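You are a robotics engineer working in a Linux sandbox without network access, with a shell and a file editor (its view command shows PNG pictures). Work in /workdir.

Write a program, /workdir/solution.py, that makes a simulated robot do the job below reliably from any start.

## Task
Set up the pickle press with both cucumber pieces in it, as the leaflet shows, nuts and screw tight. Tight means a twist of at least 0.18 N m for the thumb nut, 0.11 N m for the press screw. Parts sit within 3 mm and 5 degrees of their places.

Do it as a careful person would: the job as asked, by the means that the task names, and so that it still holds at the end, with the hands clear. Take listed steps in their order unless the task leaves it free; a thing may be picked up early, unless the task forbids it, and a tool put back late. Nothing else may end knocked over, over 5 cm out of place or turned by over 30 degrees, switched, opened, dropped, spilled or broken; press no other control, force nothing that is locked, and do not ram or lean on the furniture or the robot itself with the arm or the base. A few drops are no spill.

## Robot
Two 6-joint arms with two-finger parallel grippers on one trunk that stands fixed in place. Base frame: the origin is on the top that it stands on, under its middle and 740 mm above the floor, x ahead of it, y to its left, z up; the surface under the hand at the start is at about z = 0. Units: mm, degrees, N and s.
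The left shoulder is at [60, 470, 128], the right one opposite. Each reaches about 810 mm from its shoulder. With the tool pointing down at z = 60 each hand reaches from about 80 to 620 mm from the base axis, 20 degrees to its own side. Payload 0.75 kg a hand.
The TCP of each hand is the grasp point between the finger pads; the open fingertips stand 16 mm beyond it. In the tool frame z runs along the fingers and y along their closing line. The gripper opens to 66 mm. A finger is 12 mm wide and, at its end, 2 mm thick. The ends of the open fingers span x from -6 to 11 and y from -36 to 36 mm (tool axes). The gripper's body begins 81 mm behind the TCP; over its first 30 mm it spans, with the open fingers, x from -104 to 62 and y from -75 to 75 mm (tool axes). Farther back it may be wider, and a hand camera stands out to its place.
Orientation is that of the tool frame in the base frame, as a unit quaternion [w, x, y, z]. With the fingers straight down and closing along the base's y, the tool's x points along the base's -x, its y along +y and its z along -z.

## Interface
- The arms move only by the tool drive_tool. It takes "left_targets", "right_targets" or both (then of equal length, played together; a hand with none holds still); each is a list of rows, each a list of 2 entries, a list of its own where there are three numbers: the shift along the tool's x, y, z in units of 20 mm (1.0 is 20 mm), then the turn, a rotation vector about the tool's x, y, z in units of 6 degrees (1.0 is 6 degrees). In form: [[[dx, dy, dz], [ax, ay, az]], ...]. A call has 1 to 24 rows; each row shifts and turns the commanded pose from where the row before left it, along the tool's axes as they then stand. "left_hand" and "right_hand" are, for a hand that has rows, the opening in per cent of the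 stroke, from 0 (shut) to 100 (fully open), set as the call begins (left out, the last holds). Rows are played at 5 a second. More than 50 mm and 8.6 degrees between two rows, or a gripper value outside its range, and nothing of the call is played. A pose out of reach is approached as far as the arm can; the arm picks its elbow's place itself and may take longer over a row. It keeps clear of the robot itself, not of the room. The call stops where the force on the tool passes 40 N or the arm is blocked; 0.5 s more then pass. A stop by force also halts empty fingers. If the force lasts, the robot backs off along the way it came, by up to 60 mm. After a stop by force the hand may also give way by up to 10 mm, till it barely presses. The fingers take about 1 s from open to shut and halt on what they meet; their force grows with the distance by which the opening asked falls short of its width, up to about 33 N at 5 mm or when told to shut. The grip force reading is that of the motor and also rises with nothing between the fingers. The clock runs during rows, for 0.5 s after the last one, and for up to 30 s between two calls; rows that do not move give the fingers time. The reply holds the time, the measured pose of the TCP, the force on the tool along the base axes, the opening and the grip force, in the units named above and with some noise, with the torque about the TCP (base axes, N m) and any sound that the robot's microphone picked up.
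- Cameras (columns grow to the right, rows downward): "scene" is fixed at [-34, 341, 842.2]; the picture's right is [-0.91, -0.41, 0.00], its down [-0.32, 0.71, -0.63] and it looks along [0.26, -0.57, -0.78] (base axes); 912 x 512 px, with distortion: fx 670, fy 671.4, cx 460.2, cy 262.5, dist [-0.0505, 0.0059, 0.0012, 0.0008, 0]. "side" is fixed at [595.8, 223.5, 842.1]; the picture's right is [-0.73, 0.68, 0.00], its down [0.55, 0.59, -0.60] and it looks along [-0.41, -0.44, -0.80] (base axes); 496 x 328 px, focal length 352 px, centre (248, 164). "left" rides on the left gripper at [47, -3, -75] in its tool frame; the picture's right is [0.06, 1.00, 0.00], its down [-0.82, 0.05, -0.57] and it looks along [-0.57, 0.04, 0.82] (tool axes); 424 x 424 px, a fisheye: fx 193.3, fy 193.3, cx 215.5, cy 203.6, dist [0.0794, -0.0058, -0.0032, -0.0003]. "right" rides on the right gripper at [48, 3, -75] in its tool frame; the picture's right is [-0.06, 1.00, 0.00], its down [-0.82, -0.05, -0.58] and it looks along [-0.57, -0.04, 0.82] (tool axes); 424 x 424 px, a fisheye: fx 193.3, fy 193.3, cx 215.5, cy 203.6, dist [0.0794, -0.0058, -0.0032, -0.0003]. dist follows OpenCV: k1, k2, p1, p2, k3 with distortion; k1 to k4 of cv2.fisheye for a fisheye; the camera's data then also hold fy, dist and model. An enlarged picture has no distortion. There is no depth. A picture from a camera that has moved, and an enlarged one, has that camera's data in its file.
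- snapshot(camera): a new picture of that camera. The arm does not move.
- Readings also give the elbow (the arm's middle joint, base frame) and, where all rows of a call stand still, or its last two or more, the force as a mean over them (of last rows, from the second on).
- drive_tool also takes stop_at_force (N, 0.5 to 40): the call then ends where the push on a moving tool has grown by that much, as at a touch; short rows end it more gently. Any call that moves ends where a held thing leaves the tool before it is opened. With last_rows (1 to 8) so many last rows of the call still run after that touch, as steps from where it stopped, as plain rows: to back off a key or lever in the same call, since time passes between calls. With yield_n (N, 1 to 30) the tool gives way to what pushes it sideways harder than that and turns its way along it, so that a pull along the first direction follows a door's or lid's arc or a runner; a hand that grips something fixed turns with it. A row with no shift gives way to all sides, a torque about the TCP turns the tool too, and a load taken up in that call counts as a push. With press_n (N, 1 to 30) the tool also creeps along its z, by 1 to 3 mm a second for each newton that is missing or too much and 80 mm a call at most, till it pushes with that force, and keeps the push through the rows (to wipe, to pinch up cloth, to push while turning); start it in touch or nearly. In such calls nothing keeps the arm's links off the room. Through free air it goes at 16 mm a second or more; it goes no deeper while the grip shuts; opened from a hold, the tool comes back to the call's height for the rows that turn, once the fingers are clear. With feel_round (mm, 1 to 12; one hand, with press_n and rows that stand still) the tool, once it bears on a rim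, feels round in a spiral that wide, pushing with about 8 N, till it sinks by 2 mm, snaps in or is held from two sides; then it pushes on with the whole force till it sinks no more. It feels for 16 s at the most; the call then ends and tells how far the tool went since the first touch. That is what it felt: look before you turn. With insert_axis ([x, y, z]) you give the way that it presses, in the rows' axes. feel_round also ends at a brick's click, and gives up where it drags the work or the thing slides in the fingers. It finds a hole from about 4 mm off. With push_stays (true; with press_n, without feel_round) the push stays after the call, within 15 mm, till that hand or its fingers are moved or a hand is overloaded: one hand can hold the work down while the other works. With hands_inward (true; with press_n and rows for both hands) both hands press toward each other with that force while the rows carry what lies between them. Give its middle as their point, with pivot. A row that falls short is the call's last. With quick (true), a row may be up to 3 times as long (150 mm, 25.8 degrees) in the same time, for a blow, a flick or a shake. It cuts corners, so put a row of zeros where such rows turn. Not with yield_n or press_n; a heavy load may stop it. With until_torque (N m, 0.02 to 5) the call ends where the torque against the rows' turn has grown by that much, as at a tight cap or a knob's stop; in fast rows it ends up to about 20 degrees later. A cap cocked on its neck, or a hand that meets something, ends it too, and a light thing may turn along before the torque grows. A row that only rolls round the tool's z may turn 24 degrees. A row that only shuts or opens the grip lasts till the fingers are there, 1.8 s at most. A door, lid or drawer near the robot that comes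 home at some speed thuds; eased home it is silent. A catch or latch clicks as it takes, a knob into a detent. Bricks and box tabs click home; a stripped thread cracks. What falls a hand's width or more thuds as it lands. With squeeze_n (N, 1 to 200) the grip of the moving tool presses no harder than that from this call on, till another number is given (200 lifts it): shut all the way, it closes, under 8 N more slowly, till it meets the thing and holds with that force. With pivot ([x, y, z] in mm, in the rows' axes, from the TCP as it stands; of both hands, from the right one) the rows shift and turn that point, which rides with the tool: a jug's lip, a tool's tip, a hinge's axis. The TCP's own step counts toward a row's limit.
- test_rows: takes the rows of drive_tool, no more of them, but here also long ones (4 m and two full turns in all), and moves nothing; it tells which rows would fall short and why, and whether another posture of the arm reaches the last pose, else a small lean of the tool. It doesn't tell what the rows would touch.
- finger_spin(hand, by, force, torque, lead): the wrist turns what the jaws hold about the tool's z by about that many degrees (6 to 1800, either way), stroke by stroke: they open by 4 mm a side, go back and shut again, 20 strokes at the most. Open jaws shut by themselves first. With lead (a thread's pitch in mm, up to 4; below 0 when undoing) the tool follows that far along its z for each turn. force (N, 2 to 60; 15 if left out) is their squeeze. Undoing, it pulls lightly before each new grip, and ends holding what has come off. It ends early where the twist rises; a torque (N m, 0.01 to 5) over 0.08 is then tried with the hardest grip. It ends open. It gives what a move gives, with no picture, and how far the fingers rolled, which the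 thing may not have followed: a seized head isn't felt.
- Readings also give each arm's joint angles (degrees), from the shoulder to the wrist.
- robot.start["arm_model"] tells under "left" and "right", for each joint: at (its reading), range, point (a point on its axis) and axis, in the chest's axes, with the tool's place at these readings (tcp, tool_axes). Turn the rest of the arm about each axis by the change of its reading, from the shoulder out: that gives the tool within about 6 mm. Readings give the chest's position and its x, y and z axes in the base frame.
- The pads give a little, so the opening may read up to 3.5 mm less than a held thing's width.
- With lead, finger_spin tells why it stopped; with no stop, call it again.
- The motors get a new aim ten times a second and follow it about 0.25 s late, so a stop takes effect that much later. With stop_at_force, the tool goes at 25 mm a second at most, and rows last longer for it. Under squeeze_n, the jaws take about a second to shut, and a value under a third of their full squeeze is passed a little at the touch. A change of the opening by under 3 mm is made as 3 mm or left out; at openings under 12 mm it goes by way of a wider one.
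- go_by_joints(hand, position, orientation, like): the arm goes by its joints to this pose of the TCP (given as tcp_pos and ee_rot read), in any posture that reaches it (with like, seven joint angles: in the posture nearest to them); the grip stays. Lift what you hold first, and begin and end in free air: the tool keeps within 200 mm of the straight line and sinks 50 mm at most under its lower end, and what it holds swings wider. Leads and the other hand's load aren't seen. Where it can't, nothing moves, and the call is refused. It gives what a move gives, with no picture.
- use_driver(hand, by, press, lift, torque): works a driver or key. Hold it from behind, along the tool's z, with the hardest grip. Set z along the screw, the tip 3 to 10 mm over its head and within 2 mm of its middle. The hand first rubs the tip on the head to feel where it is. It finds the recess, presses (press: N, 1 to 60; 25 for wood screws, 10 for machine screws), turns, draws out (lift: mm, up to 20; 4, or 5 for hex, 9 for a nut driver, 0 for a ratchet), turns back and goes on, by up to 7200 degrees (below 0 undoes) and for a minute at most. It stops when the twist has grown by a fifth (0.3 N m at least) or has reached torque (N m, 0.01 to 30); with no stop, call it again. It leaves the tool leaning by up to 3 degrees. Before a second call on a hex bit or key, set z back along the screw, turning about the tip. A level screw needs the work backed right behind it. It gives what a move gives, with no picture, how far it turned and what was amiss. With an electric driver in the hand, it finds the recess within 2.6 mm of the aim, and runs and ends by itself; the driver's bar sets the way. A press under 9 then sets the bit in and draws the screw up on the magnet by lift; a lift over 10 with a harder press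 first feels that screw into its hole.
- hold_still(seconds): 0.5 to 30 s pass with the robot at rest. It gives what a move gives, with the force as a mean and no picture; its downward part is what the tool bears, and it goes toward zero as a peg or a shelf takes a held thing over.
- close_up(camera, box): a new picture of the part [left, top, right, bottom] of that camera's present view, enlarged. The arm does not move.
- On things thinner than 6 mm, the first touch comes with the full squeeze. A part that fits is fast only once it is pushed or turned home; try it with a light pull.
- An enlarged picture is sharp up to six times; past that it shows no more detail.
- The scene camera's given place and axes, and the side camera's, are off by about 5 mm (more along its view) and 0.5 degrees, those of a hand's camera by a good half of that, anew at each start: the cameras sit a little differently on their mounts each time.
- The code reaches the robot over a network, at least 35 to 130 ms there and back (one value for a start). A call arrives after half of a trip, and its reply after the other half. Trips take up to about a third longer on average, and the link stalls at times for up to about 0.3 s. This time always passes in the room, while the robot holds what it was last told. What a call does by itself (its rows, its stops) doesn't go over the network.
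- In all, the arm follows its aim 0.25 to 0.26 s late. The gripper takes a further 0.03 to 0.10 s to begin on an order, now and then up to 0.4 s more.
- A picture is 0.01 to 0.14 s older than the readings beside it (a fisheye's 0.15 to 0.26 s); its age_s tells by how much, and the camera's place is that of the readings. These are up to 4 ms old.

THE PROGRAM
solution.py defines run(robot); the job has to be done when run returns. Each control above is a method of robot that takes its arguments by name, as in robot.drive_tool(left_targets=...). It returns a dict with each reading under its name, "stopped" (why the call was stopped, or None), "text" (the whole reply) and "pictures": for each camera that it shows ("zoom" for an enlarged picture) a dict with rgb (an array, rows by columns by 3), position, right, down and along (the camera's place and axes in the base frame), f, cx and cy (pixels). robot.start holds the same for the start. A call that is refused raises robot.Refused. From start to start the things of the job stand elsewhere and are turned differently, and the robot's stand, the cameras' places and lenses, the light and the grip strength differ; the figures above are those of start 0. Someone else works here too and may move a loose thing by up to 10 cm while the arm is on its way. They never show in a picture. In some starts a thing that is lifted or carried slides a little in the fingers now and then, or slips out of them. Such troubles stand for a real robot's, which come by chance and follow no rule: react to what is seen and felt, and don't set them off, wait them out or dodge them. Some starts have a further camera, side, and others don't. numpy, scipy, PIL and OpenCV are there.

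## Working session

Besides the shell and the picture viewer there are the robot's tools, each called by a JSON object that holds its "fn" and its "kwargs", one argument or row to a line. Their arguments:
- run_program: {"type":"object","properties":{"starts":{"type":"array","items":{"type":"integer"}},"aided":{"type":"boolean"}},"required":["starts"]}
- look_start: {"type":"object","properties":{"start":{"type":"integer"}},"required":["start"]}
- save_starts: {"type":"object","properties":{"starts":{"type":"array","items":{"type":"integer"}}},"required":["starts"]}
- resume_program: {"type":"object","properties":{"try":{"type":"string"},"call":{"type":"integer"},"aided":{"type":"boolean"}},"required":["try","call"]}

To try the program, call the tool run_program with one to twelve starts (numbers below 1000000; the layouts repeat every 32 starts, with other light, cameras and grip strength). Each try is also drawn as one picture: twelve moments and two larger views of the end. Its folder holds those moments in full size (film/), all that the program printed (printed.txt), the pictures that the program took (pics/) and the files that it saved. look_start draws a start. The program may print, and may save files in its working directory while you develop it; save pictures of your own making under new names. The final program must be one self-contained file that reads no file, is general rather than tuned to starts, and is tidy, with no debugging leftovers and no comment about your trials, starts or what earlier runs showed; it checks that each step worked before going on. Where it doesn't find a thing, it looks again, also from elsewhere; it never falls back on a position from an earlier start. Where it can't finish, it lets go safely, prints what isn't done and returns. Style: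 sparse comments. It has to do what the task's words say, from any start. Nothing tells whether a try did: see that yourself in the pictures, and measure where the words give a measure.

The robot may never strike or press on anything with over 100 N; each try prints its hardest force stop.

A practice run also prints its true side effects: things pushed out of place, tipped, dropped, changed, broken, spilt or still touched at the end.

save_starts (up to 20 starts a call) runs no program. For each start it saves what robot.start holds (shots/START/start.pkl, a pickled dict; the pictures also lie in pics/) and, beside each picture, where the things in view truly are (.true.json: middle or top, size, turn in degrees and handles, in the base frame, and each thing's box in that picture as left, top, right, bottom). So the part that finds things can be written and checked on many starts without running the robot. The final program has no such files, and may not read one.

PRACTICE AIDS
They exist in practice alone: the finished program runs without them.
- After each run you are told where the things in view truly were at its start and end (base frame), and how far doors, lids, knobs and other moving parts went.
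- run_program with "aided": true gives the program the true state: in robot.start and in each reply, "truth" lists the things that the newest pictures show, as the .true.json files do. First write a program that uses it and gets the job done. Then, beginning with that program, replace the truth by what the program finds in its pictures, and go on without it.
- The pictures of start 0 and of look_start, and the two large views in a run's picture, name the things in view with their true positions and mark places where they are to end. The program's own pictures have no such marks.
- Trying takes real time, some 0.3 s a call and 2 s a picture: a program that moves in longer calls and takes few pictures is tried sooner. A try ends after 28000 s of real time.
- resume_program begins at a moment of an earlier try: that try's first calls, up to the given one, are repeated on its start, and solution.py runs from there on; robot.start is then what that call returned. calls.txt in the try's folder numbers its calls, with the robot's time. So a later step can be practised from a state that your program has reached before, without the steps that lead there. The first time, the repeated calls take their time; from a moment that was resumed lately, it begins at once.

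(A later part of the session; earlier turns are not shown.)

```bash
cd /workdir && cat src/70_plan.py src/80_handle.py src/90_steps.py
```

```text
# ---------------------------------------------------------------- choosing grips

HOVER = 50.0
LEANS = ((0, 0), (16, 4), (-16, 4), (28, 8), (-28, 8))

# G is the tool's pose in the part's frame; a grip that is not final serves only to move the part elsewhere.
Grip = namedtuple("Grip", "G opening width cost final")
Move = namedtuple("Move", "cost arm grip goal final")


def pinch(x, y, z, yaw, lean):
    """The tool from above with its fingertips at this place, leaning about the closing line."""
    return flat(x, y, z + 0.09 * abs(lean), yaw) @ DOWN @ shift(z=-4) @ turn(y=lean) @ shift(z=-12)


def standing(thing):
    return thing.T[2, 2] > 0.8


def unrolled(thing):
    """The pose of a lying cucumber or screw with its y axis level."""
    axis = thing.T[:3, 2]
    if thing.kind == "cucumber":
        return flat(*thing.p, heading(axis)) @ turn(y=tilt(thing.T))
    if thing.kind == "screw" and not standing(thing):
        return flat(*thing.p, heading(-axis)) @ turn(y=-tilt(thing.T))
    return thing.T


def grips_of(thing):
    kind, rounds, grips = thing.kind, range(0, 360, 20), []
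    if kind == "screw" and standing(thing):
        return [Grip(pinch(0, 0, 2 - KNOB_HALF, yaw, 0), 60, 40, 0, True) for yaw in rounds]
    for lean, cost in LEANS + ((4, 2), (-4, 2)) * (kind == "nut"):
        if kind == "dish":
            walls = [(x, s * (DISH_W - DISH_WALL) / 2, 0, abs(x) / 10) for s in (-1, 1) for x in (-20, 0, 20)]
            walls += [(s * (DISH_L - DISH_WALL) / 2, 0, 90, 12) for s in (-1, 1)]
            grips += [Grip(pinch(x, y, DISH_H - 24, yaw + flip, lean), 26, DISH_WALL, cost + more, True)
                      for x, y, yaw, more in walls for flip in (0, 180)]
        elif kind == "cucumber":
            grips += [Grip(turn(y=-90) @ turn(x=roll) @ pinch(x, 0, -7, flip, lean), opening, 30,
                           cost + abs(x) / 6 + abs(roll) / 5 + (48 - opening) / 3, True)
                      for x in (0, -25, 25) for flip in (0, 180) for roll, opening in ((0, 48), (0, 38), (15, 40), (-15, 40))]
        elif kind == "yoke":
            grips += [Grip(turn(z=flip) @ pinch(x, 0, 3, 0, lean), 52, 34, cost + abs(x - 20) / 8, True)
                      for x in (-45, -20, 0, 20, 45) for flip in (0, 180)]
        elif kind == "screw":
            grips += [Grip(turn(y=90) @ turn(z=yaw) @ DOWN @ turn(y=lean) @ shift(-3, 0, -8), 60, 40,
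                           cost if yaw == 0 or lean <= 0 else (28 - lean) / 4, yaw == 180 and lean > 0) for yaw in (0, 180)]
        else:
            grips += [Grip(pinch(0, 0, 12 if kind == "lid" else 5, yaw, lean), 46, 28, cost, kind == "lid" or abs(lean) < 5)
                      for yaw in rounds]
    return grips


def awkwardness(arm, T, opening, skip, comfort=12.0):
    """What speaks against a pose of the hand; infinite if it cannot be taken."""
    if not arm.reaches(T) or not arm.reaches(shift(z=6) @ T):
        return np.inf
    q = arm.rig.solve(T)
    balls = arm.balls(q, hand_balls(opening))
    gaps, body = arm.room.gaps(balls, skip), balls[balls[:, 3] > 0]
    tight = min(gaps[:-1].min(), (body[:, 2] - body[:, 3]).min() - 6)
    if tight < 0.5:
        return np.inf
    limits = np.minimum(q - Q_LOW, Q_HIGH - q)
    return (18 * max(0, 1 - tight / comfort) ** 2 + max(0, 15 - gaps[-1]) / 4 + np.maximum(0, 12 - limits).sum() / 3
            + max(0, 15 - arm.elbow_room(q)) / 4 + abs(q[5]) / 90)


def free_spots(room, thing):
    """Places on the table where the thing has room, the best first."""
    skin, spots = thing.skin(), []
    base = {"cucumber": shift(z=CUCUMBER_R) @ turn(y=90), "screw": shift(z=21) @ turn(y=-90)}.get(thing.kind, pose())
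    turned = [turn(z=yaw) @ base for yaw in ((0,) if thing.kind == "nut" else range(0, 360, 30))]
    balls = np.array([np.column_stack([apply(T, skin), np.zeros(len(skin))]) for T in turned])
    for x, y in itertools.product(range(130, 450, 25), range(-400, 260, 25)):
        for T, gap in zip(turned, room.gaps(balls + (x, y, 0, 0), [thing]).min(0)):
            if gap > 9:
                spots.append((max(0, 40 - gap) / 3 + norm(thing.p[:2] - (x, y)) / 150, shift(x, y) @ T))
    return sorted(spots, key=lambda s: s[0])


def plan(arms, room, thing, goals):
    """The next move of a part: straight to one of its goals, or to a spot from where that can be done."""
    thing.T = unrolled(thing)
    skip, comfort = (room.all("cucumber"), 3) if thing.kind == "cucumber" else ([thing], 12)
    starts, ends, moves = [], [], []
    for arm, grip in itertools.product(arms, grips_of(thing)):
        start = grip.cost + awkwardness(arm, thing.T @ grip.G, grip.opening, [thing])
        costs = [awkwardness(arm, goal @ grip.G, grip.width + 4, skip, comfort) for goal in goals if grip.final] or [np.inf]
        starts.append((start, arm, grip))
        ends.append((min(costs) + grip.cost, arm, grip))
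        moves.append(Move(start + min(costs), arm, grip, goals[np.argmin(costs)], True))
    best = min(moves, key=lambda m: m.cost)
    starts, ends = (sorted((o for o in options if o[0] < np.inf), key=lambda o: o[0])[:40] for options in (starts, ends))

    def cheapest(options, spot):
        found = np.inf, None, None
        for cost, arm, grip in options:
            if cost < found[0] and norm(spot[:2, 3] - arm.shoulder[:2]) < 680:
                found = min(found, (cost + awkwardness(arm, spot @ grip.G, grip.opening, [thing]), arm, grip),
                            key=lambda o: o[0])
        return found

    if starts and ends and best.cost > 18 + ends[0][0]:
        tried = 0
        for cost, spot in free_spots(room, thing):
            if tried > 40 or 14 + cost + starts[0][0] + ends[0][0] > best.cost:
                break
            second = cheapest(ends, spot)[0]
            first, arm, grip = cheapest(starts, spot) if second < np.inf else (np.inf, None, None)
            tried += first < np.inf
            best = min(best, Move(14 + cost + first + second, arm, grip, spot, False), key=lambda m: m.cost)
    if best.cost == np.inf:
        raise Failed(f"no hand can bring the {thing.kind} to its place")
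    return best


# ---------------------------------------------------------------- picking and placing

IN_HAND = vec(1.5, 0.8, 0.8, 1.0, 1.5, 1.5)
SLID = vec(6, 1.5, 6, 6, 15, 6)


class Handler(Survey):
    """Takes parts from where they lie to where they belong."""

    def __init__(self, robot):
        super().__init__(robot)
        self.placed = []

    def use(self, arm):
        for other in self.arms:
            if other is not arm:
                self.park(other)

    def refit(self, views, thing, guesses=None, axes=np.eye(3)):
        """Fits the thing anew from guesses (pose, spread, reach); a later one has to do clearly better to count."""
        best, others = None, self.room.without(thing)
        for T, sigma, reach in guesses or [(thing.T, thing.sigma, 8)]:
            trial = Thing(thing.kind, T, sigma)
            trial.axes = axes
            fit(views, [trial], np.geomspace(reach, 1.1, 2 + int(np.log2(reach))), others)
            if best is None or trial.seen > 1.15 * best.seen:
                best = trial
        thing.support, thing.seen = best.support, best.seen
        if best.support < 0.45 or best.seen < 12:
            return False
        thing.T = best.T
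        return True

    def spot(self, thing, views, area):
        """Looks for a loose part in these views."""
        others = self.room.without(thing)
        for found in find(thing.kind, views, others, area)[:1]:
            if found.support > 0.5:
                thing.T, thing.sigma = found.T, found.sigma
                return True
        return False

    def search(self, thing, arm):
        """Looks for a part that has gone: near its last place first, then all over the table."""
        for yaw in (0, 70, -70):
            T = arm.vantage(thing.p * (1, 1, 0), 240, yaw)
            if T is not None:
                arm.travel(T, OPEN, still=4)
                if self.spot(thing, [arm.look()], around(thing.p, 200)):
                    return
        for seeker in sorted(self.arms, key=lambda a: a is not arm):
            self.use(seeker)
            if self.spot(thing, [self.lookout(seeker, *place) for place in LOOKOUTS], TABLE):
                return
        raise Failed(f"the {thing.kind} was not found")

    def refresh(self, view, but):
        """Follows the loose things in a view that may have been moved."""
        for thing in self.room.without(self.room.frame, *self.placed, *but):
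            uv = view.project(apply(thing.T, thing.skin()))
            if (view.inside(uv) & (sample(view.mask, uv[:, None])[:, 0] == 0)).mean() > 0.7 and apart(view.T, thing.T) < 260:
                trial = Thing(thing.kind, thing.T, thing.sigma)
                fit([view], [trial], (4, 2), self.room.without(thing))
                if trial.support < 0.35:
                    self.spot(thing, [view], around(thing.p, 140))

    def close_look(self, arm, thing):
        wide = arm.look()
        return [wide, arm.magnify(wide, apply(thing.T, thing.skin()))]

    def pick(self, arm, thing, grip):
        self.use(arm)
        planned = thing.T
        arm.travel(arm.within_reach(thing.T @ grip.G @ shift(z=-HOVER)), OPEN, still=4)
        views = self.close_look(arm, thing)
        if not self.refit(views, thing):
            if not self.spot(thing, views[:1], around(thing.p, 150)):
                self.search(thing, arm)
            raise Retry
        self.refresh(views[0], [thing])
        T = thing.T @ grip.G
        if apart(planned, thing.T) > 6 or awkwardness(arm, T, grip.opening, [thing]) == np.inf:
            raise Retry
        above = arm.within_reach(T @ shift(z=-min(HOVER, apply(thing.T, thing.skin())[:, 2].max() - T[2, 3] + 22)))
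        arm.go(above, opening=grip.opening)
        arm.settle(above, FAIR * (1.3, 1.3, 3, 2, 2, 2), 3)
        arm.go(T, pace=15)
        if not arm.aim_known or norm(between(arm.T, T)[:3]) > 7 or not arm.settle(T, FAIR, 3) and arm.T[2, 3] > T[2, 3] + 3:
            arm.go(arm.within_reach(T @ shift(z=-HOVER)), learn=False)
            raise Retry
        arm.fingers(0)
        if not self.holds(arm, grip):
            self.let_go(arm, grip)
            raise Retry
        inside = inv(arm.T) @ thing.T
        inside[1, 3] -= apply(inside, grip.G[:3, 3])[1]
        arm.held, arm.grasp = thing, inv(inside)
        if thing in self.placed:
            self.placed.remove(thing)

    @staticmethod
    def holds(arm, grip):
        return grip.width - 8 < arm.width < grip.width + 5

    def let_go(self, arm, grip, room=12.0):
        """Opens the fingers and draws them off the part."""
        arm.held = None
        arm.fingers(max(grip.width, arm.width) + room)
        arm.go(arm.within_reach(arm.T @ shift(z=-HOVER)), pace=25, learn=False)

    def lose(self, arm, grip):
        thing = arm.held
        arm.held = None
        arm.fingers(OPEN)
        self.search(thing, arm)
        raise Retry

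    def inspect(self, arm, grip):
        """Measures how the part sits in the fingers; returns the wide view."""
        thing = arm.held
        if not self.holds(arm, grip):
            self.lose(arm, grip)
        views = self.close_look(arm, thing)
        if self.refit(views, thing, [(thing.T, IN_HAND, 3), (thing.T, SLID, 12)], arm.T[:3, :3]):
            arm.grasp = inv(thing.T) @ arm.T
        elif grip.width < 8:
            self.lose(arm, grip)
        return views[0]

    def carry(self, arm, grip, goal, height, aside=0.0):
        """Takes the held part to this height over a goal, aside so as not to hide it, and looks at it there."""
        arm.lift(12, pace=15, learn=False, still=1)
        for _ in range(3):
            if not self.holds(arm, grip):
                self.lose(arm, grip)
            if arm.travel(arm.leaning(shift(z=height) @ goal @ arm.grasp @ shift(-aside)), still=4):
                break
        return self.inspect(arm, grip)

    def lower(self, arm, goal, entry, tolerance, beyond=2.0):
        """Lets the part down to its goal, lined up where it enters, this much higher; gives the height that is left."""
        T, thing = goal @ arm.grasp, arm.held
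        tip = apply(inv(arm.grasp), (0, 0, SCREW_TIP * (thing.kind == "screw")))
        over = shift(z=max(entry + 5, thing.p[2] - goal[2, 3])) @ T
        arm.go(*[over] * bool(apart(over, arm.T) > 5), shift(z=entry + 5) @ T, pace=15)
        arm.settle(shift(z=entry + 4) @ T, tolerance, tip=tip)
        arm.dip(shift(z=max(entry - 5, -beyond)) @ T, tip)
        if entry - 5 > -beyond and thing.p[2] - goal[2, 3] < entry - 1.5:
            arm.go(shift(z=-beyond) @ T, pace=6, learn=False)
        return thing.p[2] - goal[2, 3]

    def set_aside(self, arm, grip, goal):
        thing = arm.held
        self.refresh(self.carry(arm, grip, goal, 25), [thing])
        self.lower(arm, goal, 2, ROUGH)
        self.let_go(arm, grip)
        thing.T = goal

    def bring(self, thing, goals, put):
        """Moves the thing until put, which sets it down and checks it, is content."""
        for _ in range(10):
            try:
                move = plan(self.arms, self.room, thing, goals())
                self.pick(move.arm, thing, move.grip)
                if not move.final:
                    self.set_aside(move.arm, move.grip, move.goal)
                elif put(move.arm, move.grip, move.goal):
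                    self.placed.append(thing)
                    return
            except Retry:
                continue
        raise Failed(f"the {thing.kind} could not be put in its place")


# ---------------------------------------------------------------- the leaflet's steps

FOLLOW = vec(6, 6, 1.5, 0.3, 0.3, 3)
SEATED, ASKEW = vec(3, 3, 0.5, 0.3, 0.3, 3), vec(6, 6, 6, 5, 5, 6)


class Job(Handler):
    def one(self, kind):
        return self.room.all(kind)[0]

    def follow_frame(self, views):
        """Refits the frame as this hand sees it from here; what is built on it goes along. Gives the change."""
        frame = self.room.frame
        before = frame.T
        self.refit(views, frame, [(frame.T, FOLLOW, 6)])
        change = frame.T @ inv(before)
        for thing in self.placed:
            thing.T = change @ thing.T
        return change

    def check(self, arm, thing, goal, sigma=SEATED):
        """Looks at a part that has been set down, and tells how far off its goal it lies."""
        arm.go(arm.within_reach(shift(z=20) @ arm.T), opening=OPEN, still=4)
        views = self.close_look(arm, thing)
        goal = self.follow_frame(views[:1]) @ goal
        if not self.refit(views, thing, [(goal, sigma, 8), (thing.T, ASKEW, 12)]):
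            self.search(thing, arm)
        return between(goal, thing.T)

    def seat_dish(self):
        dish = self.one("dish")

        def put(arm, grip, goal):
            goal = self.follow_frame([self.carry(arm, grip, goal, 25)]) @ goal
            self.lower(arm, goal, SEAT_TOP - SEAT_Z, FAIR * (0.7, 0.7, 1, 1, 1, 0.6))
            self.let_go(arm, grip, 18)
            off = self.check(arm, dish, goal)
            return norm(off[:2]) < 2.8 and off[2] < 3 and norm(off[3:]) < 2.5

        self.bring(dish, lambda: halves(self.room.frame.T @ shift(z=SEAT_Z)), put)

    def load_cucumbers(self):
        dish = self.one("dish")
        for cucumber in self.room.all("cucumber"):
            def goals():
                first = [apply(inv(dish.T), t.p)[1] for t in self.placed if t.kind == "cucumber"]
                sides = [-np.copysign(1, first[0])] if first else [-1, 1]
                return [dish.T @ shift(0, 17 * s, DISH_FLOOR + CUCUMBER_R + 4) @ turn(x=s * roll) @ turn(z=flip) @ turn(y=90)
                        for s in sides for roll in (10, 24, 38) for flip in (0, 180)]

            def put(arm, grip, goal):
                goal = self.follow_frame([self.carry(arm, grip, goal, 62)]) @ goal
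                self.lower(arm, goal, 46, FAIR * 1.3, 1)
                self.let_go(arm, grip, 5)
                self.check(arm, cucumber, goal, vec(8, 8, 3, 4, 4, 8))
                x, y, z = apply(inv(dish.T), cucumber.p)
                return abs(x) < 20 and abs(y) < 30 and z < DISH_FLOOR + CUCUMBER_R + 5

            self.bring(cucumber, goals, put)

    def lay_lid(self):
        dish, lid = self.one("dish"), self.one("lid")

        def put(arm, grip, goal):
            goal = self.follow_frame([self.carry(arm, grip, goal, 35)]) @ goal
            self.lower(arm, goal, 17, FAIR)
            self.let_go(arm, grip)
            off = self.check(arm, lid, goal)
            return norm(off[:2]) < 3 and off[2] < 4 and norm(off[3:]) < 5

        self.bring(lid, lambda: halves(dish.T @ shift(z=DISH_FLOOR + 2 * CUCUMBER_R)), put)

    def fit_yoke(self):
        yoke = self.one("yoke")

        def put(arm, grip, goal):
            goal = self.follow_frame([self.carry(arm, grip, goal, 55)]) @ goal
            self.lower(arm, goal, STUD_TOP - SHOULDER_Z, FINE * (1, 1, 1, 0.7, 0.7, 0.15))
            self.let_go(arm, grip)
            off = self.check(arm, yoke, goal)
            return norm(off[:2]) < 3 and off[2] < 3 and norm(off[3:]) < 3

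        self.bring(yoke, lambda: halves(self.room.frame.T @ shift(z=SHOULDER_Z)), put)
```

```bash
cd /workdir && cat src/30_fit.py src/40_find.py src/60_survey.py
```

```text
# ---------------------------------------------------------------- fitting outlines to pictures

def hidden(P, origin, thing, others):
    """Which points lie behind something, seen from origin."""
    d = origin - P
    steps = np.minimum(np.geomspace(2.5, 160, 26)[None, :], norm(d, axis=1)[:, None])
    Q = P[:, None] + unit(d)[:, None] * steps[..., None]
    out = thing.distance(Q).min(1) < -1.0
    for other in others:
        if other is not thing and other.distance(P).min() < 160:
            out |= other.distance(Q).min(1) < 0.5
    return out


def strength(profile, look, step, width):
    """How much the colours along each search line look like the wanted edge, place by place."""
    lag = int(round((1 if look in ("steel", "bead", "dark", "hole") else 1.5) / step))
    rise = np.roll(profile, -lag, 1) - np.roll(profile, lag, 1)
    rise /= np.clip(profile.mean((1, 2), keepdims=True) / 120, 0.5, 1)
    if look == "steel":
        return norm(rise, axis=2) * 0.6
    rise = rise @ np.float32(LOOKS[look])
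    if look == "bead":
        half, at = np.round(np.maximum(width, 2) / 2 / step).astype(int)[:, None], np.arange(rise.shape[1])
        inner, outer = (np.take_along_axis(rise, (at + s * half) % len(at), 1) for s in (-1, 1))
        return 1.5 * np.sqrt(np.maximum(-inner, 0) * np.maximum(outer, 0))
    return rise


def match_edges(view, thing, reach, others):
    """Finds the thing's edges within reach (mm) of where its pose puts them."""
    mask = view.mask * (thing.kind != "fingers")
    groups = [g for g in thing.edges(view.origin) if len(g[0])]
    if not groups:
        return None
    local, tangent, outward = (np.vstack([g[k] for g in groups]) for k in range(3))
    group = np.concatenate([np.full(len(g[0]), k) for k, g in enumerate(groups)])
    P, R = apply(thing.T, local), thing.T[:3, :3]
    uv = view.project(P)
    keep = view.inside(uv)
    if keep.any():
        keep[keep] = (sample(mask, uv[keep][:, None])[:, 0] == 0) & ~hidden(P[keep], view.origin, thing, others)
    if keep.sum() < 4:
        return None
    local, P, uv, group = local[keep], P[keep], uv[keep], group[keep]
    along = (view.project(P + 0.1 * tangent[keep] @ R.T) - uv) * 10
    normal = unit(along[:, ::-1] * (1, -1))
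    normal *= np.sign(((view.project(P + 0.1 * outward[keep] @ R.T) - uv) * normal).sum(1))[:, None]
    across = unit(np.cross(P - view.origin, tangent[keep] @ R.T))
    scale = norm(view.project(P + 0.1 * across) - uv, axis=1) * 10
    span = float(np.clip(reach * np.median(scale), 1.5, 70))
    step = 0.5 if span < 10 else 1.0
    pad = 3 + (1.6 * scale.max() if thing.kind == "dish" else 0)
    s = np.arange(-int((span + pad) / step), int((span + pad) / step) + 1) * step
    lines = uv[:, None] + s[None, :, None] * normal[:, None]
    profile = sum(sample(view.rgb, lines + k * unit(along)[:, None]) for k in (-1, 0, 1)) / 3
    score = np.zeros(lines.shape[:2], np.float32)
    for k, g in enumerate(groups):
        if (group == k).any():
            score[group == k] = strength(profile[group == k], g[3], step, 3 * scale[group == k])
    peak = (score >= np.roll(score, 1, 1)) & (score > np.roll(score, -1, 1)) & (np.abs(s) <= span)
    peak &= view.inside(lines) & (sample(mask, lines) == 0)
    best = np.clip((score * peak * (1 - 0.5 * (s / span) ** 2)).argmax(1), 1, len(s) - 2)
    a, b, c = (score[np.arange(len(best)), best + k] for k in (-1, 0, 1))
    offset = s[best] + step * np.clip((a - c) / (2 * (a - 2 * b + c) - 1e-6), -0.5, 0.5)
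    found = (b > 11) & peak[np.arange(len(best)), best]
    return dict(view=view, thing=thing, local=local, target=uv + offset[:, None] * normal, normal=normal,
                found=found, scale=scale, span=span, group=group)


def misses(m):
    return ((m["view"].project(apply(m["thing"].T, m["local"])) - m["target"]) * m["normal"]).sum(1)


def fit(views, things, reaches, others=(), slack=None, calibrate=False):
    """Moves the things (and, if asked, the cameras) until their edges lie on those of the pictures."""
    rigs = list({id(v.rig): v.rig for v in views if v.rig}.values()) if calibrate else []
    loose = list(views) if slack is not None else []
    at, size = {}, 0
    for item in list(things) + loose + rigs:
        at[id(item)] = slice(size, size + (14 if isinstance(item, Rig) else 6))
        size = at[id(item)].stop
    begin = [t.T for t in things]
    sigma = np.concatenate([t.sigma for t in things] + [slack if v.rig else vec(5, 5, 5, 0.5, 0.5, 0.5) for v in loose]
                           + [r.sigma for r in rigs])
    axes = np.eye(size)
    for t in things:
        axes[at[id(t)], at[id(t)]] = np.kron(np.eye(2), t.axes)
    prior = axes @ np.diag(sigma ** -2.0) @ axes.T
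    for reach in reaches:
        matches = [match_edges(v, t, reach, others) for v in views for t in things]
        matches = [m for m in matches if m]
        for narrow in (2, 3.5, 5):
            drift = np.concatenate([between(T, t.T) for T, t in zip(begin, things)] + [v.slack for v in loose]
                                   + [r.x - r.mean for r in rigs])
            H, g = prior.copy(), prior @ drift
            by_rig = {id(v): v.rig.jacobian(v.q) for v in views if v.rig and calibrate}
            for m in matches:
                view, thing = m["view"], m["thing"]
                P = apply(thing.T, m["local"])
                uv, r = view.project(P), misses(m)
                pull = np.column_stack([((view.project(P + 0.05 * e) - uv) * m["normal"]).sum(1) * 20 for e in np.eye(3)])
                J = np.zeros((len(P), size))
                J[:, at[id(thing)]] = np.hstack([pull, np.radians(np.cross(P - thing.p, pull))])
                by_view = -np.hstack([pull, np.radians(np.cross(P - view.origin, pull))])
                if loose:
                    J[:, at[id(view)]] = by_view
                if id(view) in by_rig:
                    J[:, at[id(view.rig)]] = by_view @ by_rig[id(view)]
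                noise = np.hypot(0.9, 0.3 * m["scale"])
                w = m["found"] / (1 + (r / np.maximum(m["span"] / narrow, 0.6 * noise)) ** 2) ** 2 / noise ** 2
                H += J.T @ (J * w[:, None])
                g += J.T @ (w * r)
            move = -np.linalg.solve(H, g)
            for t in things:
                t.T = nudge(t.T, move[at[id(t)]])
            for r in rigs:
                r.x = r.x + move[at[id(r)]]
            for v in loose:
                v.slack = v.slack + move[at[id(v)]]
            for v in views:
                v.place()
    spread = np.sqrt(np.diag(np.linalg.inv(H)))
    for t in things:
        good = [m["found"] & (np.abs(misses(m)) < np.hypot(1.0, 0.8 * m["scale"])) for m in matches if m["thing"] is t]
        t.seen = int(sum(g.sum() for g in good))
        t.support = t.seen / max(1, sum(len(g) for g in good))
        t.spread = spread[at[id(t)]]
    return matches


# ---------------------------------------------------------------- finding things

TABLE = (-60, 620, -620, 440)

# colour, height at which it shows, length, width, corner radius, turn after which it looks the same
PATTERNS = {
    "frame": ("wood", 16, 226, 132, 2, 180), "yoke": ("wood", 12, 216, 36, 1, 180), "lid": ("wood", 6, 118, 74, 8, 180),
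    "stand": ("wood", 15, 51, 51, 1, 90), "board": ("straw", 6, 100, 112, 1, 180), "nut": ("brass", 11, 28, 28, 14, 0),
    "cucumber": ("green", 15, 98, 30, 4, 180), "screw": ("red", 21, 25, 41, 5, 180), "cartridge": ("blue", 75, 54, 54, 27, 0),
    "dish": ("bead", DISH_H - 1.5, DISH_L - 3, DISH_W - 3, 8.5, 180),
}


def colour_maps(view):
    """How much each pixel looks like each material, and which pixels show the table's things at all."""
    if view.colours is None:
        hue, sat, val = cv2.split(cv2.cvtColor(view.rgb / 255, cv2.COLOR_RGB2HSV))
        hue = (hue + 60) % 360 - 60

        def over(v, level, soft):
            return np.clip((v - level) / soft + 0.5, 0, 1)

        def shade(low, high, saturation):
            return over(hue, low, 4) * over(-hue, -high, 4) * over(sat, saturation, 0.1) * over(val, 0.2, 0.1)

        size = 2 * int(max(2, view.f[0] / 80)) + 1
        red, blue = view.rgb[..., 0], view.rgb[..., 2]
        dark, cool = (cv2.morphologyEx(v, cv2.MORPH_BLACKHAT, np.ones((size, size))) for v in (red, red - blue))
        bead = over(dark, 14, 12) * over(cool, 8, 6) * over(blue - red, 0, 10)
        view.colours = dict(
            wood=shade(16, 40, 0.2), brass=shade(39, 60, 0.55), green=shade(72, 140, 0.22), red=shade(-18, 12, 0.35),
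            straw=shade(41, 64, 0.22), blue=shade(190, 220, 0.42), bead=cv2.dilate(bead, np.ones((2, 2))),
            clear=((view.mask == 0) & ((val > 0.24) | (sat > 0.35))).astype(np.float32))
    return view.colours


def plan_view(views, colour, cells):
    """The share of a colour at these points, over all the views, and where any view sees them."""
    total = weight = np.zeros(cells.shape[:2], np.float32)
    for view in views:
        uv, maps, ray = view.project(cells), colour_maps(view), view.origin - cells
        steep = np.clip(unit(ray)[..., 2] - 0.45, 0, 1)
        w = view.inside(uv) * sample(maps["clear"], uv) * steep * view.f[0] / norm(ray, axis=-1)
        total, weight = total + w * sample(maps[colour], uv), weight + w
    return np.float32(total / (weight + 1e-6)), np.float32(weight > 0.01)


def candidates(kind, views, others, area, floor, count):
    """The likeliest places of a thing that lies on this floor: (score, x, y, yaw)."""
    colour, height, length, width, r, period = PATTERNS[kind]
    cell = 2.5 if kind == "dish" else np.clip(length / 30, 2.5, 5)
    x, y = np.meshgrid(np.arange(area[0], area[1], cell), np.arange(area[2], area[3], cell), indexing="ij")
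    cells = np.dstack([x, y, np.full_like(x, floor + height)])
    share, seen = plan_view(views, colour, cells)
    for other in others:
        if other.kind in PATTERNS and other.kind != "dish" and floor < 1 and other.p[2] < 30:
            level = cells * (1, 1, 0) + (0, 0, other.p[2] + (other.kind not in ("cucumber", "screw")))
            if other.kind != "board" or kind == "nut":
                seen *= other.distance(level) > 1
    half = int((np.hypot(length, width) / 2 + 14) / cell)
    grid = np.dstack([*np.mgrid[-half:half + 1, -half:half + 1] * cell, np.zeros((2 * half + 1,) * 2)])
    best, turned = np.full_like(share, -1), np.zeros_like(share)
    for yaw in np.arange(0, period or 1, 5 if length > 100 else 9):
        d = prism_distance(apply(turn(z=-yaw), grid), (length, width, r, -999, 999, 0, 0))
        inner, outer = (np.abs(d) < 2.2, np.abs(np.abs(d) - 9) < 3) if kind == "dish" else (d < -1, np.abs(d - 8) < 4)
        (a, na), (b, nb) = ([cv2.filter2D(m, -1, np.float32(k / k.sum()), borderType=cv2.BORDER_CONSTANT)
                             for m in (share * seen, seen)] for k in (inner, outer))
        score = a / np.maximum(na, 0.7) - b / np.maximum(nb, 0.3)
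        turned[score > best] = yaw
        best = np.maximum(best, score)
    out = []
    while len(out) < count and best.max() > 0.15:
        i = np.unravel_index(best.argmax(), best.shape)
        out.append((best[i], x[i], y[i], turned[i]))
        best[np.hypot(x - x[i], y - y[i]) < max(0.7 * min(length, width), 0.3 * length)] = -1
    return out


def lying(kind, x, y, floor, yaw):
    """The ways in which a thing may lie whose colour shows at this place."""
    if kind == "cucumber":
        ways = [(flat(x, y, floor + CUCUMBER_R + 1, yaw) @ turn(y=90), vec(30, 30, 3, 4, 4, 20))]
    elif kind == "screw":
        ways = [(flat(x, y, floor + 21, yaw + flip) @ turn(y=-lean), vec(30, 30, 1, 4, 4, 20))
                for flip in (0, 180) for lean in (90, 68)]
    else:
        ways = [(flat(x, y, floor, yaw), RESTING)]
    return [Thing(kind, T, sigma) for T, sigma in ways]


def best_views(views, thing, count):
    def worth(view):
        uv = view.project(thing.p + np.mgrid[-1:2, -1:2, 0:1].reshape(3, -1).T * min(PATTERNS[thing.kind][2:4]) / 2)
        shown = view.inside(uv) * (sample(view.mask, uv[:, None])[:, 0] == 0)
        return shown.mean() * view.f[0] / norm(view.origin - thing.p) * unit(view.origin - thing.p)[2]
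    return sorted(views, key=worth, reverse=True)[:count]


def find(kind, views, others=(), area=TABLE, floor=0.0, count=4):
    """Things of this kind whose outlines fit the views, the most convincing first."""
    found = []
    for score, x, y, yaw in candidates(kind, views, others, area, floor, count):
        ways = lying(kind, x, y, floor, yaw)
        for thing in ways:
            fit(best_views(views, thing, 4), [thing], (8, 4, 2), others)
        thing = max(ways, key=lambda t: t.support)
        thing.score = score
        if thing.support > 0.35 and thing.seen >= 12 and norm(thing.p[:2] - (x, y)) < 20:
            found.append(thing)
    return sorted(found, key=lambda t: -t.score * t.support)


# ---------------------------------------------------------------- getting to know the table

WANTED = (("cucumber", 2), ("board", 1), ("screw", 1), ("yoke", 1), ("lid", 1), ("stand", 1), ("nut", 2), ("dish", 1),
          ("cartridge", 1))
SLACK = vec(0.15, 0.15, 0.15, 0.06, 0.06, 0.06)
# Places to look at (x, y toward the arm's own side, the hand's turn) so that the whole table is seen.
LOOKOUTS = ((310, 300, -30), (370, 430, 50), (180, 290, 0), (150, 140, -30), (330, 130, 20))


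class Survey:
    """Finds the parts, and with them how each arm and camera truly lies."""

    def __init__(self, robot):
        self.robot, self.room = robot, Room()
        self.arms = [Arm(robot, name, self.room) for name in ("right", "left")]
        self.views = []

    @staticmethod
    def lookout(arm, x, y, yaw):
        arm.travel(arm.vantage(vec(x, y * arm.side, 0), 270, -yaw * arm.side), OPEN, still=4)
        return arm.look()

    @staticmethod
    def park(arm):
        T = shift(300, 390 * arm.side, 290) @ DOWN
        if norm(between(arm.T, T)[:3]) > 40:
            arm.travel(T, OPEN)

    @staticmethod
    def locate_camera(arm, wide):
        """Takes the camera's place on the hand from where the open fingers show."""
        for _ in range(3):
            view = arm.magnify(wide, apply(wide.tool, [(4, y, 16) for y in (-42, 42)]))
            fingers = Fingers(view)
            fit([view], [fingers], (10, 6, 3, 1.5, 1))
            if fingers.support > 0.7:
                arm.rig.x[8:11] -= (inv(view.tool) @ fingers.T)[:3, 3]
                arm.rig.mean[8:11], arm.rig.sigma[8:11] = arm.rig.x[8:11], 0.4
                break
            arm.go(arm.T @ turn(z=25), still=4)
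        wide.place()
        wide.mask = wide.finger_mask()

    def sight_frame(self, view):
        area = around(self.room.frame.p, 220) if self.room.frame else TABLE
        for score, x, y, yaw in candidates("frame", [view], (), area, 0, 2):
            frame = Thing("frame", flat(x, y, 0, yaw), vec(30, 30, 20, 5, 5, 20))
            fit([view], [frame], (20, 12, 6, 3, 2))
            if score > 0.5 and frame.support > 0.8 and frame.seen > 110:
                return frame
        return None

    def add_frame_view(self, view):
        """Lays the view onto the frame, then lets the arm's figures take up the difference."""
        seen, room = self.sight_frame(view), self.room
        if seen is None:
            return False
        if room.frame is None:
            room.frame = Thing("frame", flat(*seen.p[:2], 0, heading(seen.T[:3, 0])))
            room.parts.append(room.frame)
        view.slack = between(view.T, room.frame.T @ inv(nearest(halves(seen.T), room.frame.T)) @ view.T)
        view.place()
        self.views.append(view)
        fit(self.views, [room.frame], (3, 2), slack=SLACK, calibrate=True)
        return True

    def calibrate(self, arm):
        spare = []
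        for place in LOOKOUTS:
            spare.append(self.lookout(arm, *place))
            if len(spare) == 1:
                self.locate_camera(arm, spare[0])
            if self.room.frame or self.add_frame_view(spare[-1]):
                break
        else:
            raise Failed("the press frame was not found")
        good = 0
        for yaw, sway, distance in ((0, 0, 250), (65, 16, 230), (-65, -16, 230), (-20, 20, 210), (20, -20, 270),
                                    (90, 0, 260), (-90, 0, 260), (0, 0, 300)):
            T = arm.vantage(self.room.frame.p, distance, yaw, sway)
            if T is not None and good < 5 and T[2, 3] > 170:
                arm.travel(T, still=4)
                good += self.add_frame_view(arm.look())
        if good < 3:
            raise Failed(f"the {arm.name} hand's camera did not get a clear view of the frame")
        spare += [self.lookout(arm, *place) for place in LOOKOUTS[len(spare):][::-1]]
        self.park(arm)
        return [v for v in spare if v not in self.views]

    def survey(self):
        for arm in self.arms:
            self.park(arm)
        spare = [view for arm in self.arms for view in self.calibrate(arm)]
        for view in spare:
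            view.place()
        self.views += spare
        room = self.room
        for kind, count in WANTED:
            for _ in range(count):
                room.parts += find(kind, self.views, room.parts, count=3)[:1]
        marks = [t for t in room.parts if t.kind in ("frame", "dish", "lid", "yoke", "stand", "cucumber") and t.support > 0.5]
        fit(self.views, marks, (6, 3, 2, 1.5), room.parts, SLACK, calibrate=True)
        for thing in room.without(*marks):
            fit(best_views(self.views, thing, 4), [thing], (6, 3, 2), room.parts)
```

```bash
cd /workdir && cat dev/hooks.py dev/trial.py dev/build.py dev/core.py dev/show.py dev/sub.py dev/plantest.py; ls runs; ls runs/019_start32 | head -30
```

```text
# development only: logging, recording, checkpoints
import pickle, sys, time, traceback, copyreg, types
np.set_printoptions(precision=2,suppress=True,linewidth=200)
_log=open('log.txt','w'); _T=[0.0]; _TR=[]
def log(*a): print(f'[{_T[0]:6.1f}]',*a,file=_log,flush=True)
class Tape:
    def __init__(s,robot): s.r=robot; s.start=robot.start; s.Refused=robot.Refused; s.n=0; s.f=open('tape.pkl','wb'); s.put('start',{},robot.start)
    def put(s,name,k,r):
        r=dict(r); r['pictures']={c:dict(p,rgb=cv2.imencode('.png',np.asarray(p['rgb']))[1]) for c,p in (r.get('pictures') or {}).items()}
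        pickle.dump((name,k,r),s.f); s.f.flush()
    def __getattr__(s,name):
        if name.startswith('__'): raise AttributeError(name)
        def call(**k):
            try: r=getattr(s.r,name)(**k)
            except s.Refused as e: log('REFUSED',name,e); s.put(name,k,dict(refused=str(e))); raise
            s.n+=1; _T[0]=r.get('time',_T[0]) or _T[0]; s.put(name,k,r)
            if r.get('truth'): _TR[:]=r['truth'] if isinstance(r['truth'],list) else r['truth']['things']
            if r.get('stopped'): log('STOPPED',name,r['stopped'])
            odd=[l for l in r['text'].splitlines() if not l.startswith(('left_','right_','chest','time','hardest press','left joints allow','right joints allow'))]
            if odd and name not in('snapshot','close_up'): log('  >',name,s.n,'|',' / '.join(odd))
            return r
        return call
_fr=open('friction.txt','w')
_play=Arm.play
def play(s,legs,*a,**k):
    q0=s.q; r=_play(s,legs,*a,**k)
    print(s.name,int(k.get('learn',True) and r and s.aim_known),int(bool(s.held)),*np.r_[q0,legs[-1][-1],s.aim,s.q,s.way,s.force].round(3),file=_fr,flush=True)
    return r
Arm.play=play
_settle=Arm.settle
def settle(s,T,tol,*a,**k):
    tip=k.get('tip',vec(0,0,16)); e=s.miss(T,tip)[0]; n=s.robot.n; r=_settle(s,T,tol,*a,**k)
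    if s.robot.n>n: log('  settle',e[:3],'->',s.miss(T,tip)[0],s.robot.n-n,r)
    return r
Arm.settle=settle
def wrap(cls,name,say):
    f=getattr(cls,name) if cls else globals()[name]
    def g(*a,**k):
        try: r=f(*a,**k)
        except Exception as e: log('!!',name,type(e).__name__,e,traceback.extract_tb(e.__traceback__)[-1].lineno); raise
        m=say(r,*a,**k)
        if m is not None: log(m)
        return r
    if cls: setattr(cls,name,staticmethod(g) if isinstance(cls.__dict__.get(name),staticmethod) else g)
    else: globals()[name]=g
def _p(t): return f"{t.kind} {t.p} h{heading(t.T[:3,2 if t.kind in('cucumber','screw') else 0]):.1f} t{tilt(t.T):.1f} s{t.support:.2f}/{t.seen}"+_tr(t)
def _tr(t):
    c=[x for x in _TR if t.kind in x['name'] and (t.kind!='screw' or 'stand' not in x['name'])]
    if not c: return ''
    x=min(c,key=lambda x:norm(x['centre']-t.p)); return f" TRUE {x['centre']} {x.get('yaw')}"
wrap(None,'plan',lambda m,arms,room,t,*a:f'PLAN {t.kind} {t.p} {m.arm.name} final={m.final} cost {m.cost:.1f} lean {180-tilt(t.T@m.grip.G):.0f} G {m.grip.G[:3,3]} goal {m.goal[:3,3]}')
wrap(Handler,'refit',lambda r,s,v,t,*a,**k:f'  refit #{s.robot.n} {r} {_p(t)}')
wrap(Handler,'spot',lambda r,s,t,*a:f'  spot #{s.robot.n} {r} {_p(t)}')
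wrap(Handler,'pick',lambda r,s,arm,t,g:f'  picked #{s.robot.n} w {arm.width} off {between(inv(g.G),inv(arm.grasp))}')
wrap(Handler,'inspect',lambda r,s,arm,g:f'  inspect #{s.robot.n} w {arm.width} off {between(inv(g.G),inv(arm.grasp))} {_p(arm.held)}')
wrap(Handler,'lower',lambda r,s,arm,goal,*a,**k:f'  lower #{s.robot.n} {between(goal,arm.held.T)} F {arm.force}')
wrap(Job,'check',lambda r,s,*a,**k:f'  check #{s.robot.n} {r}')
def checkpoint(job,name):
    pickle.dump({a.name:a.rig.x for a in job.arms},open('rigs.pkl','wb'))
    parts=job.room.parts; job.arms[0].drive([STILL])
    st=dict(parts=[dict(vars(t)) for t in parts],placed=[parts.index(t) for t in job.placed],n=job.robot.n,
        arms=[{k:(dict(vars(v)) if k=='rig' else parts.index(v) if k=='held' and v else v) for k,v in vars(a).items() if k not in('robot','room')} for a in job.arms])
    pickle.dump(st,open(f'ck_{name}.pkl','wb')); log('== checkpoint',name,'call',job.robot.n)
def restore(robot,path):
    st=pickle.load(open(path,'rb')); new=lambda c,d:(lambda o:(vars(o).update(d),o)[1])(c.__new__(c))
    job=Job.__new__(Job); job.robot=robot; job.room=room=Room(); job.views=[]; room.parts=[new(Thing,d) for d in st['parts']]; room.frame=room.all('frame')[0]
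    job.placed=[room.parts[i] for i in st['placed']]; job.arms=[]; robot.n=st['n']
    for d in st['arms']:
        a=new(Arm,dict(d,lag=d.get('lag',LAG.copy()))); a.rig=new(Rig,d['rig']); a.robot=robot; a.room=room; job.arms.append(a)
        if a.held is not None: a.held=room.parts[a.held]
    pickle.dump({a.name:a.rig.x for a in job.arms},open('rigs.pkl','wb')); open('base.txt','w').write(f'{DEV[1]} {robot.n}')
    return job
wrap(Arm,'dip',lambda r,s,T,tip:f'  dip {s.miss(T,tip)[0][:3]} F {s.force}')
exec(compile(open('/workdir/dev/trial.py').read(),'trial','exec'))
STEPS=['survey','seat_dish','load_cucumbers','lay_lid','fit_yoke','tighten_nuts','stand_screw','drive_screw']
def run(robot):
    """DEV = [last step] or [last step, run to resume, checkpoint]; last step 'x' runs dev/x.py"""
    t0=time.time(); robot=Tape(robot); steps=STEPS[:STEPS.index(DEV[0])+1] if DEV and DEV[0]!='x' else STEPS
    if len(DEV)>1: job=restore(robot,f'/workdir/runs/{DEV[1]}/ck_{DEV[2]}.pkl'); steps=steps[steps.index(DEV[2])+1:]
    else: job=Job(robot)
    try:
        if DEV and DEV[0]=='x': exec(compile(open('/workdir/dev/x.py').read(),'x','exec'),dict(globals(),job=job,robot=robot)); steps=[]
        for name in steps:
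            getattr(job,name)()
            if name=='survey':
                for a in job.arms: log(a.name,a.rig.x)
                for t in job.room.parts: log(_p(t),round(float(t.score),2))
            checkpoint(job,name)
        for a in job.arms: job.park(a)
    except Exception: log(traceback.format_exc())
    log('wall',round(time.time()-t0))
import glob,sys
s=''.join(open(f).read() for f in sorted(glob.glob('/workdir/src/*.py')))
if len(sys.argv)<2 or sys.argv[1]!='final':
    s+='\n\nDEV = %r\nexec(compile(open("/workdir/dev/hooks.py").read(), "hooks", "exec"))\n'%(sys.argv[1:],)
compile(s,'solution.py','exec'); open('/workdir/solution.py','w').write(s); print(len(s.splitlines()),'lines')
import glob,pickle,sys,time
sys.path.insert(0,'/workdir/dev')
for _f in sorted(glob.glob('/workdir/src/*.py')): exec(compile(open(_f).read(),_f,'exec'))
from mont import mont
from truth import truth
np.set_printoptions(precision=2,suppress=True,linewidth=170)
SHO={'left':vec(60,470,128),'right':vec(60,-470,128)}
def tp(r,h): q=r[h+'_ee_rot']; return pose(r[h+'_tcp_pos'],Rotation.from_quat([*q[1:],q[0]]).as_matrix())
def load(run,rigs=None):
    d=pickle.load(open(f'/workdir/runs/{run}/rec.pkl','rb'))
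    rigs=rigs or {h:Rig(SHO[h],inv(tp(d['start'],h))@camera_pose(d['start']['pictures'][h])) for h in SHO}
    V=[]
    for r in d['rec']:
        h=r['cam']; v=View(r['pic'],rigs[h],joints(SHO[h],tp(r['read'],h)),r['read'][h+'_gripper_width']) if h in SHO else View(r['pic'])
        v.tag=r['tag']; v.cam=h; v.zoom=r['box'] is not None; V.append(v)
    return rigs,V
NAMES={'enamel dish':'dish','cucumber piece':'cucumber','drop lid':'lid','yoke bar':'yoke','thumb nut':'nut','press screw':'screw','bamboo board':'board','screw stand':'stand','press frame':'frame'}
def true_things(i):
    out=[]
    for t in truth(i):
        k=NAMES.get(t['name']); c=t['centre']
        if k=='cucumber': out.append(Thing(k,flat(*c,t['yaw'])@turn(y=90)))
        elif k=='screw': out.append(Thing(k,flat(*c,t['yaw'])@turn(y=-90)@shift(z=20)))
        elif k: out.append(Thing(k,flat(c[0],c[1],0,t['yaw'])))
    return out
def draw(v,things,up=1.0,mask=False):
    im=cv2.resize(np.clip(v.rgb,0,255).astype(np.uint8)[...,::-1],None,fx=up,fy=up,interpolation=cv2.INTER_CUBIC)
    for t in things:
        for g in t.edges(v.origin):
            if len(g[0]):
                for u in v.project(apply(t.T,g[0])):
                    if abs(u).max()<3000: cv2.circle(im,(int(((u[0]+.5)*up-.5)*8),int(((u[1]+.5)*up-.5)*8)),7,(255,0,255),-1,cv2.LINE_AA,3)
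    if mask:
        m=cv2.resize(v.finger_mask(0),im.shape[1::-1],interpolation=cv2.INTER_NEAREST); cv2.drawContours(im,cv2.findContours(m,cv2.RETR_LIST,cv2.CHAIN_APPROX_NONE)[0],-1,(0,255,255),1)
    return im
def report(matches):
    import collections; D=collections.defaultdict(list)
    for m in matches:
        r=-misses(m)/m['scale']
        for k in set(m['group']): s=(m['group']==k); D[(m['thing'].kind,k)].append((r[s&m['found']],s.sum()))
    for k in sorted(D):
        r=np.concatenate([x[0] for x in D[k]]); n=sum(x[1] for x in D[k])
        if len(r): print(k[0],int(k[1]),f'{len(r)}/{n} out {np.median(r):.2f} mad {np.median(abs(r-np.median(r))):.2f}')
def tape(run):
    out=[]
    with open(f'/workdir/runs/{run}/tape.pkl','rb') as f:
        while True:
            try: out.append(pickle.load(f))
            except EOFError: return out
def views_of(run,X=None):
    """all hand views of a run, rebuilt from its tape"""
    Tp=tape(run); dec=lambda p:dict(p,rgb=cv2.imdecode(p['rgb'],1))
    import os; root,n0=run,0
    while os.path.exists(f'/workdir/runs/{root}/base.txt'):
        root,n=open(f'/workdir/runs/{root}/base.txt').read().split(); n0=n0 or int(n)
    s0=pickle.load(open(f'/workdir/runs/{root}/tape.pkl','rb'))[2]
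    class R: start=dict(s0,pictures={c:dec(p) for c,p in s0['pictures'].items()})
    arms={h:Arm(R,h,Room()) for h in SHO}; V=[]
    if X is None:
        try: X=pickle.load(open(f'/workdir/runs/{run}/rigs.pkl','rb'))
        except FileNotFoundError: X={}
    for h in X: arms[h].rig.x=np.array(X[h])
    for h in arms: arms[h].read(Tp[0][2])
    for n,(name,k,r) in enumerate([x for x in Tp[1:] if 'refused' not in x[2]],1+n0):
        if 'right_tcp_pos' in r:
            for h in arms:
                if h+'_targets' in k or k.get('hand')==h: arms[h].read(r)
        if name in('snapshot','close_up') and 'pictures' in r:
            h=k['camera']; p=dec(list(r['pictures'].values())[0]); a=arms.get(h)
            v=View(p,a.rig,a.q,a.width,a.gain if name=='close_up' else None) if a else View(p)
            if a: a.gain=v.gain
            v.n,v.cam,v.zoom=n,h,name=='close_up'; V.append(v)
    return arms,V
class Replay:
    """hands back a run's replies in order"""
    class Refused(Exception): pass
    def __init__(s,run):
        s.T=tape(run); s.n=0; s.start=s.dec(s.T[0][2])
    def dec(s,r): return dict(r,pictures={c:dict(p,rgb=cv2.imdecode(p['rgb'],1)) for c,p in r['pictures'].items()})
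    def __getattr__(s,name):
        def call(**k):
            s.n+=1
            while name!='drive_tool' and s.T[s.n][0]=='drive_tool': s.n+=1
            if name=='drive_tool' and s.T[s.n][0]!=name: s.n-=1; return s.last
            assert s.T[s.n][0]==name,(s.n,name,s.T[s.n][0]); r=s.dec(s.T[s.n][2])
            if name=='drive_tool': s.last=r
            return r
        return call
def pt(t): return f"{t.kind} {t.p} h{heading(t.T[:3,2 if t.kind in('cucumber','screw') else 0]):.1f} t{tilt(t.T):.1f} s{t.support:.2f}/{t.seen}"
import sys; sys.path.insert(0,'/workdir/dev')
from core import *
arms,V=views_of(sys.argv[1]); N=list(map(int,sys.argv[3:])) or [v.n for v in V if v.zoom][-12:]; print(N)
ims=[draw(v,[]) for n in N for v in V if v.n==n]
mont(ims,'/tmp/a.png',min(len(ims),int(sys.argv[2])),{1:900,2:620,3:480}.get(int(sys.argv[2]),400))
def sub(f,a,b):
    f='/workdir/'+f; s=open(f).read(); assert s.count(a)==1,(f,a,s.count(a)); open(f,'w').write(s.replace(a,b))
import sys; sys.path.insert(0,'/workdir/dev')
from core import *
for i in map(int,sys.argv[1:]):
    class R: start=pickle.load(open(f'/workdir/shots/{i}/start.pkl','rb'))
    job=Job(R); room=job.room; room.parts=true_things(i); room.frame=room.all('frame')[0]
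    out=[]
    def bring(thing,goals,put):
        for k in range(3):
            t0=time.time()
            try: m=plan(job.arms,room,thing,goals())
            except Failed as e: out.append(f'{thing.kind} FAIL'); thing.T=goals()[0]; break
            out.append(f'{thing.kind[:2]}:{m.arm.name[0]}{"" if m.final else "*"}{m.cost:.0f}/{180-tilt(thing.T@m.grip.G):.0f}'+(f' ({time.time()-t0:.0f}s)' if time.time()-t0>6 else '')); thing.T=m.goal
            if m.final: break
        job.placed.append(thing)
    job.bring=bring
    for s in ('seat_dish','load_cucumbers','lay_lid','fit_yoke','tighten_nuts','stand_screw','drive_screw'):
        if hasattr(job,s): getattr(job,s)()
    print(i,room.frame.p[:2].astype(int),' '.join(out),flush=True)
004_start0
005_start0
006_start0
007_start0
008_start33
008_start35
008_start41
008_start43
008_start46
008_start51
009_start0
010_start35
010_start43
011_start32
011_start35
012_start32
013_start32
013_start35
014_start32
014_start35
015_start32
016_start32
017_start32
018_start32
019_start32
base.txt
calls.txt
ck_tighten_nuts.pkl
film
film.png
friction.txt
log.txt
pics
printed.txt
rigs.pkl
solution.py
tape.pkl
```

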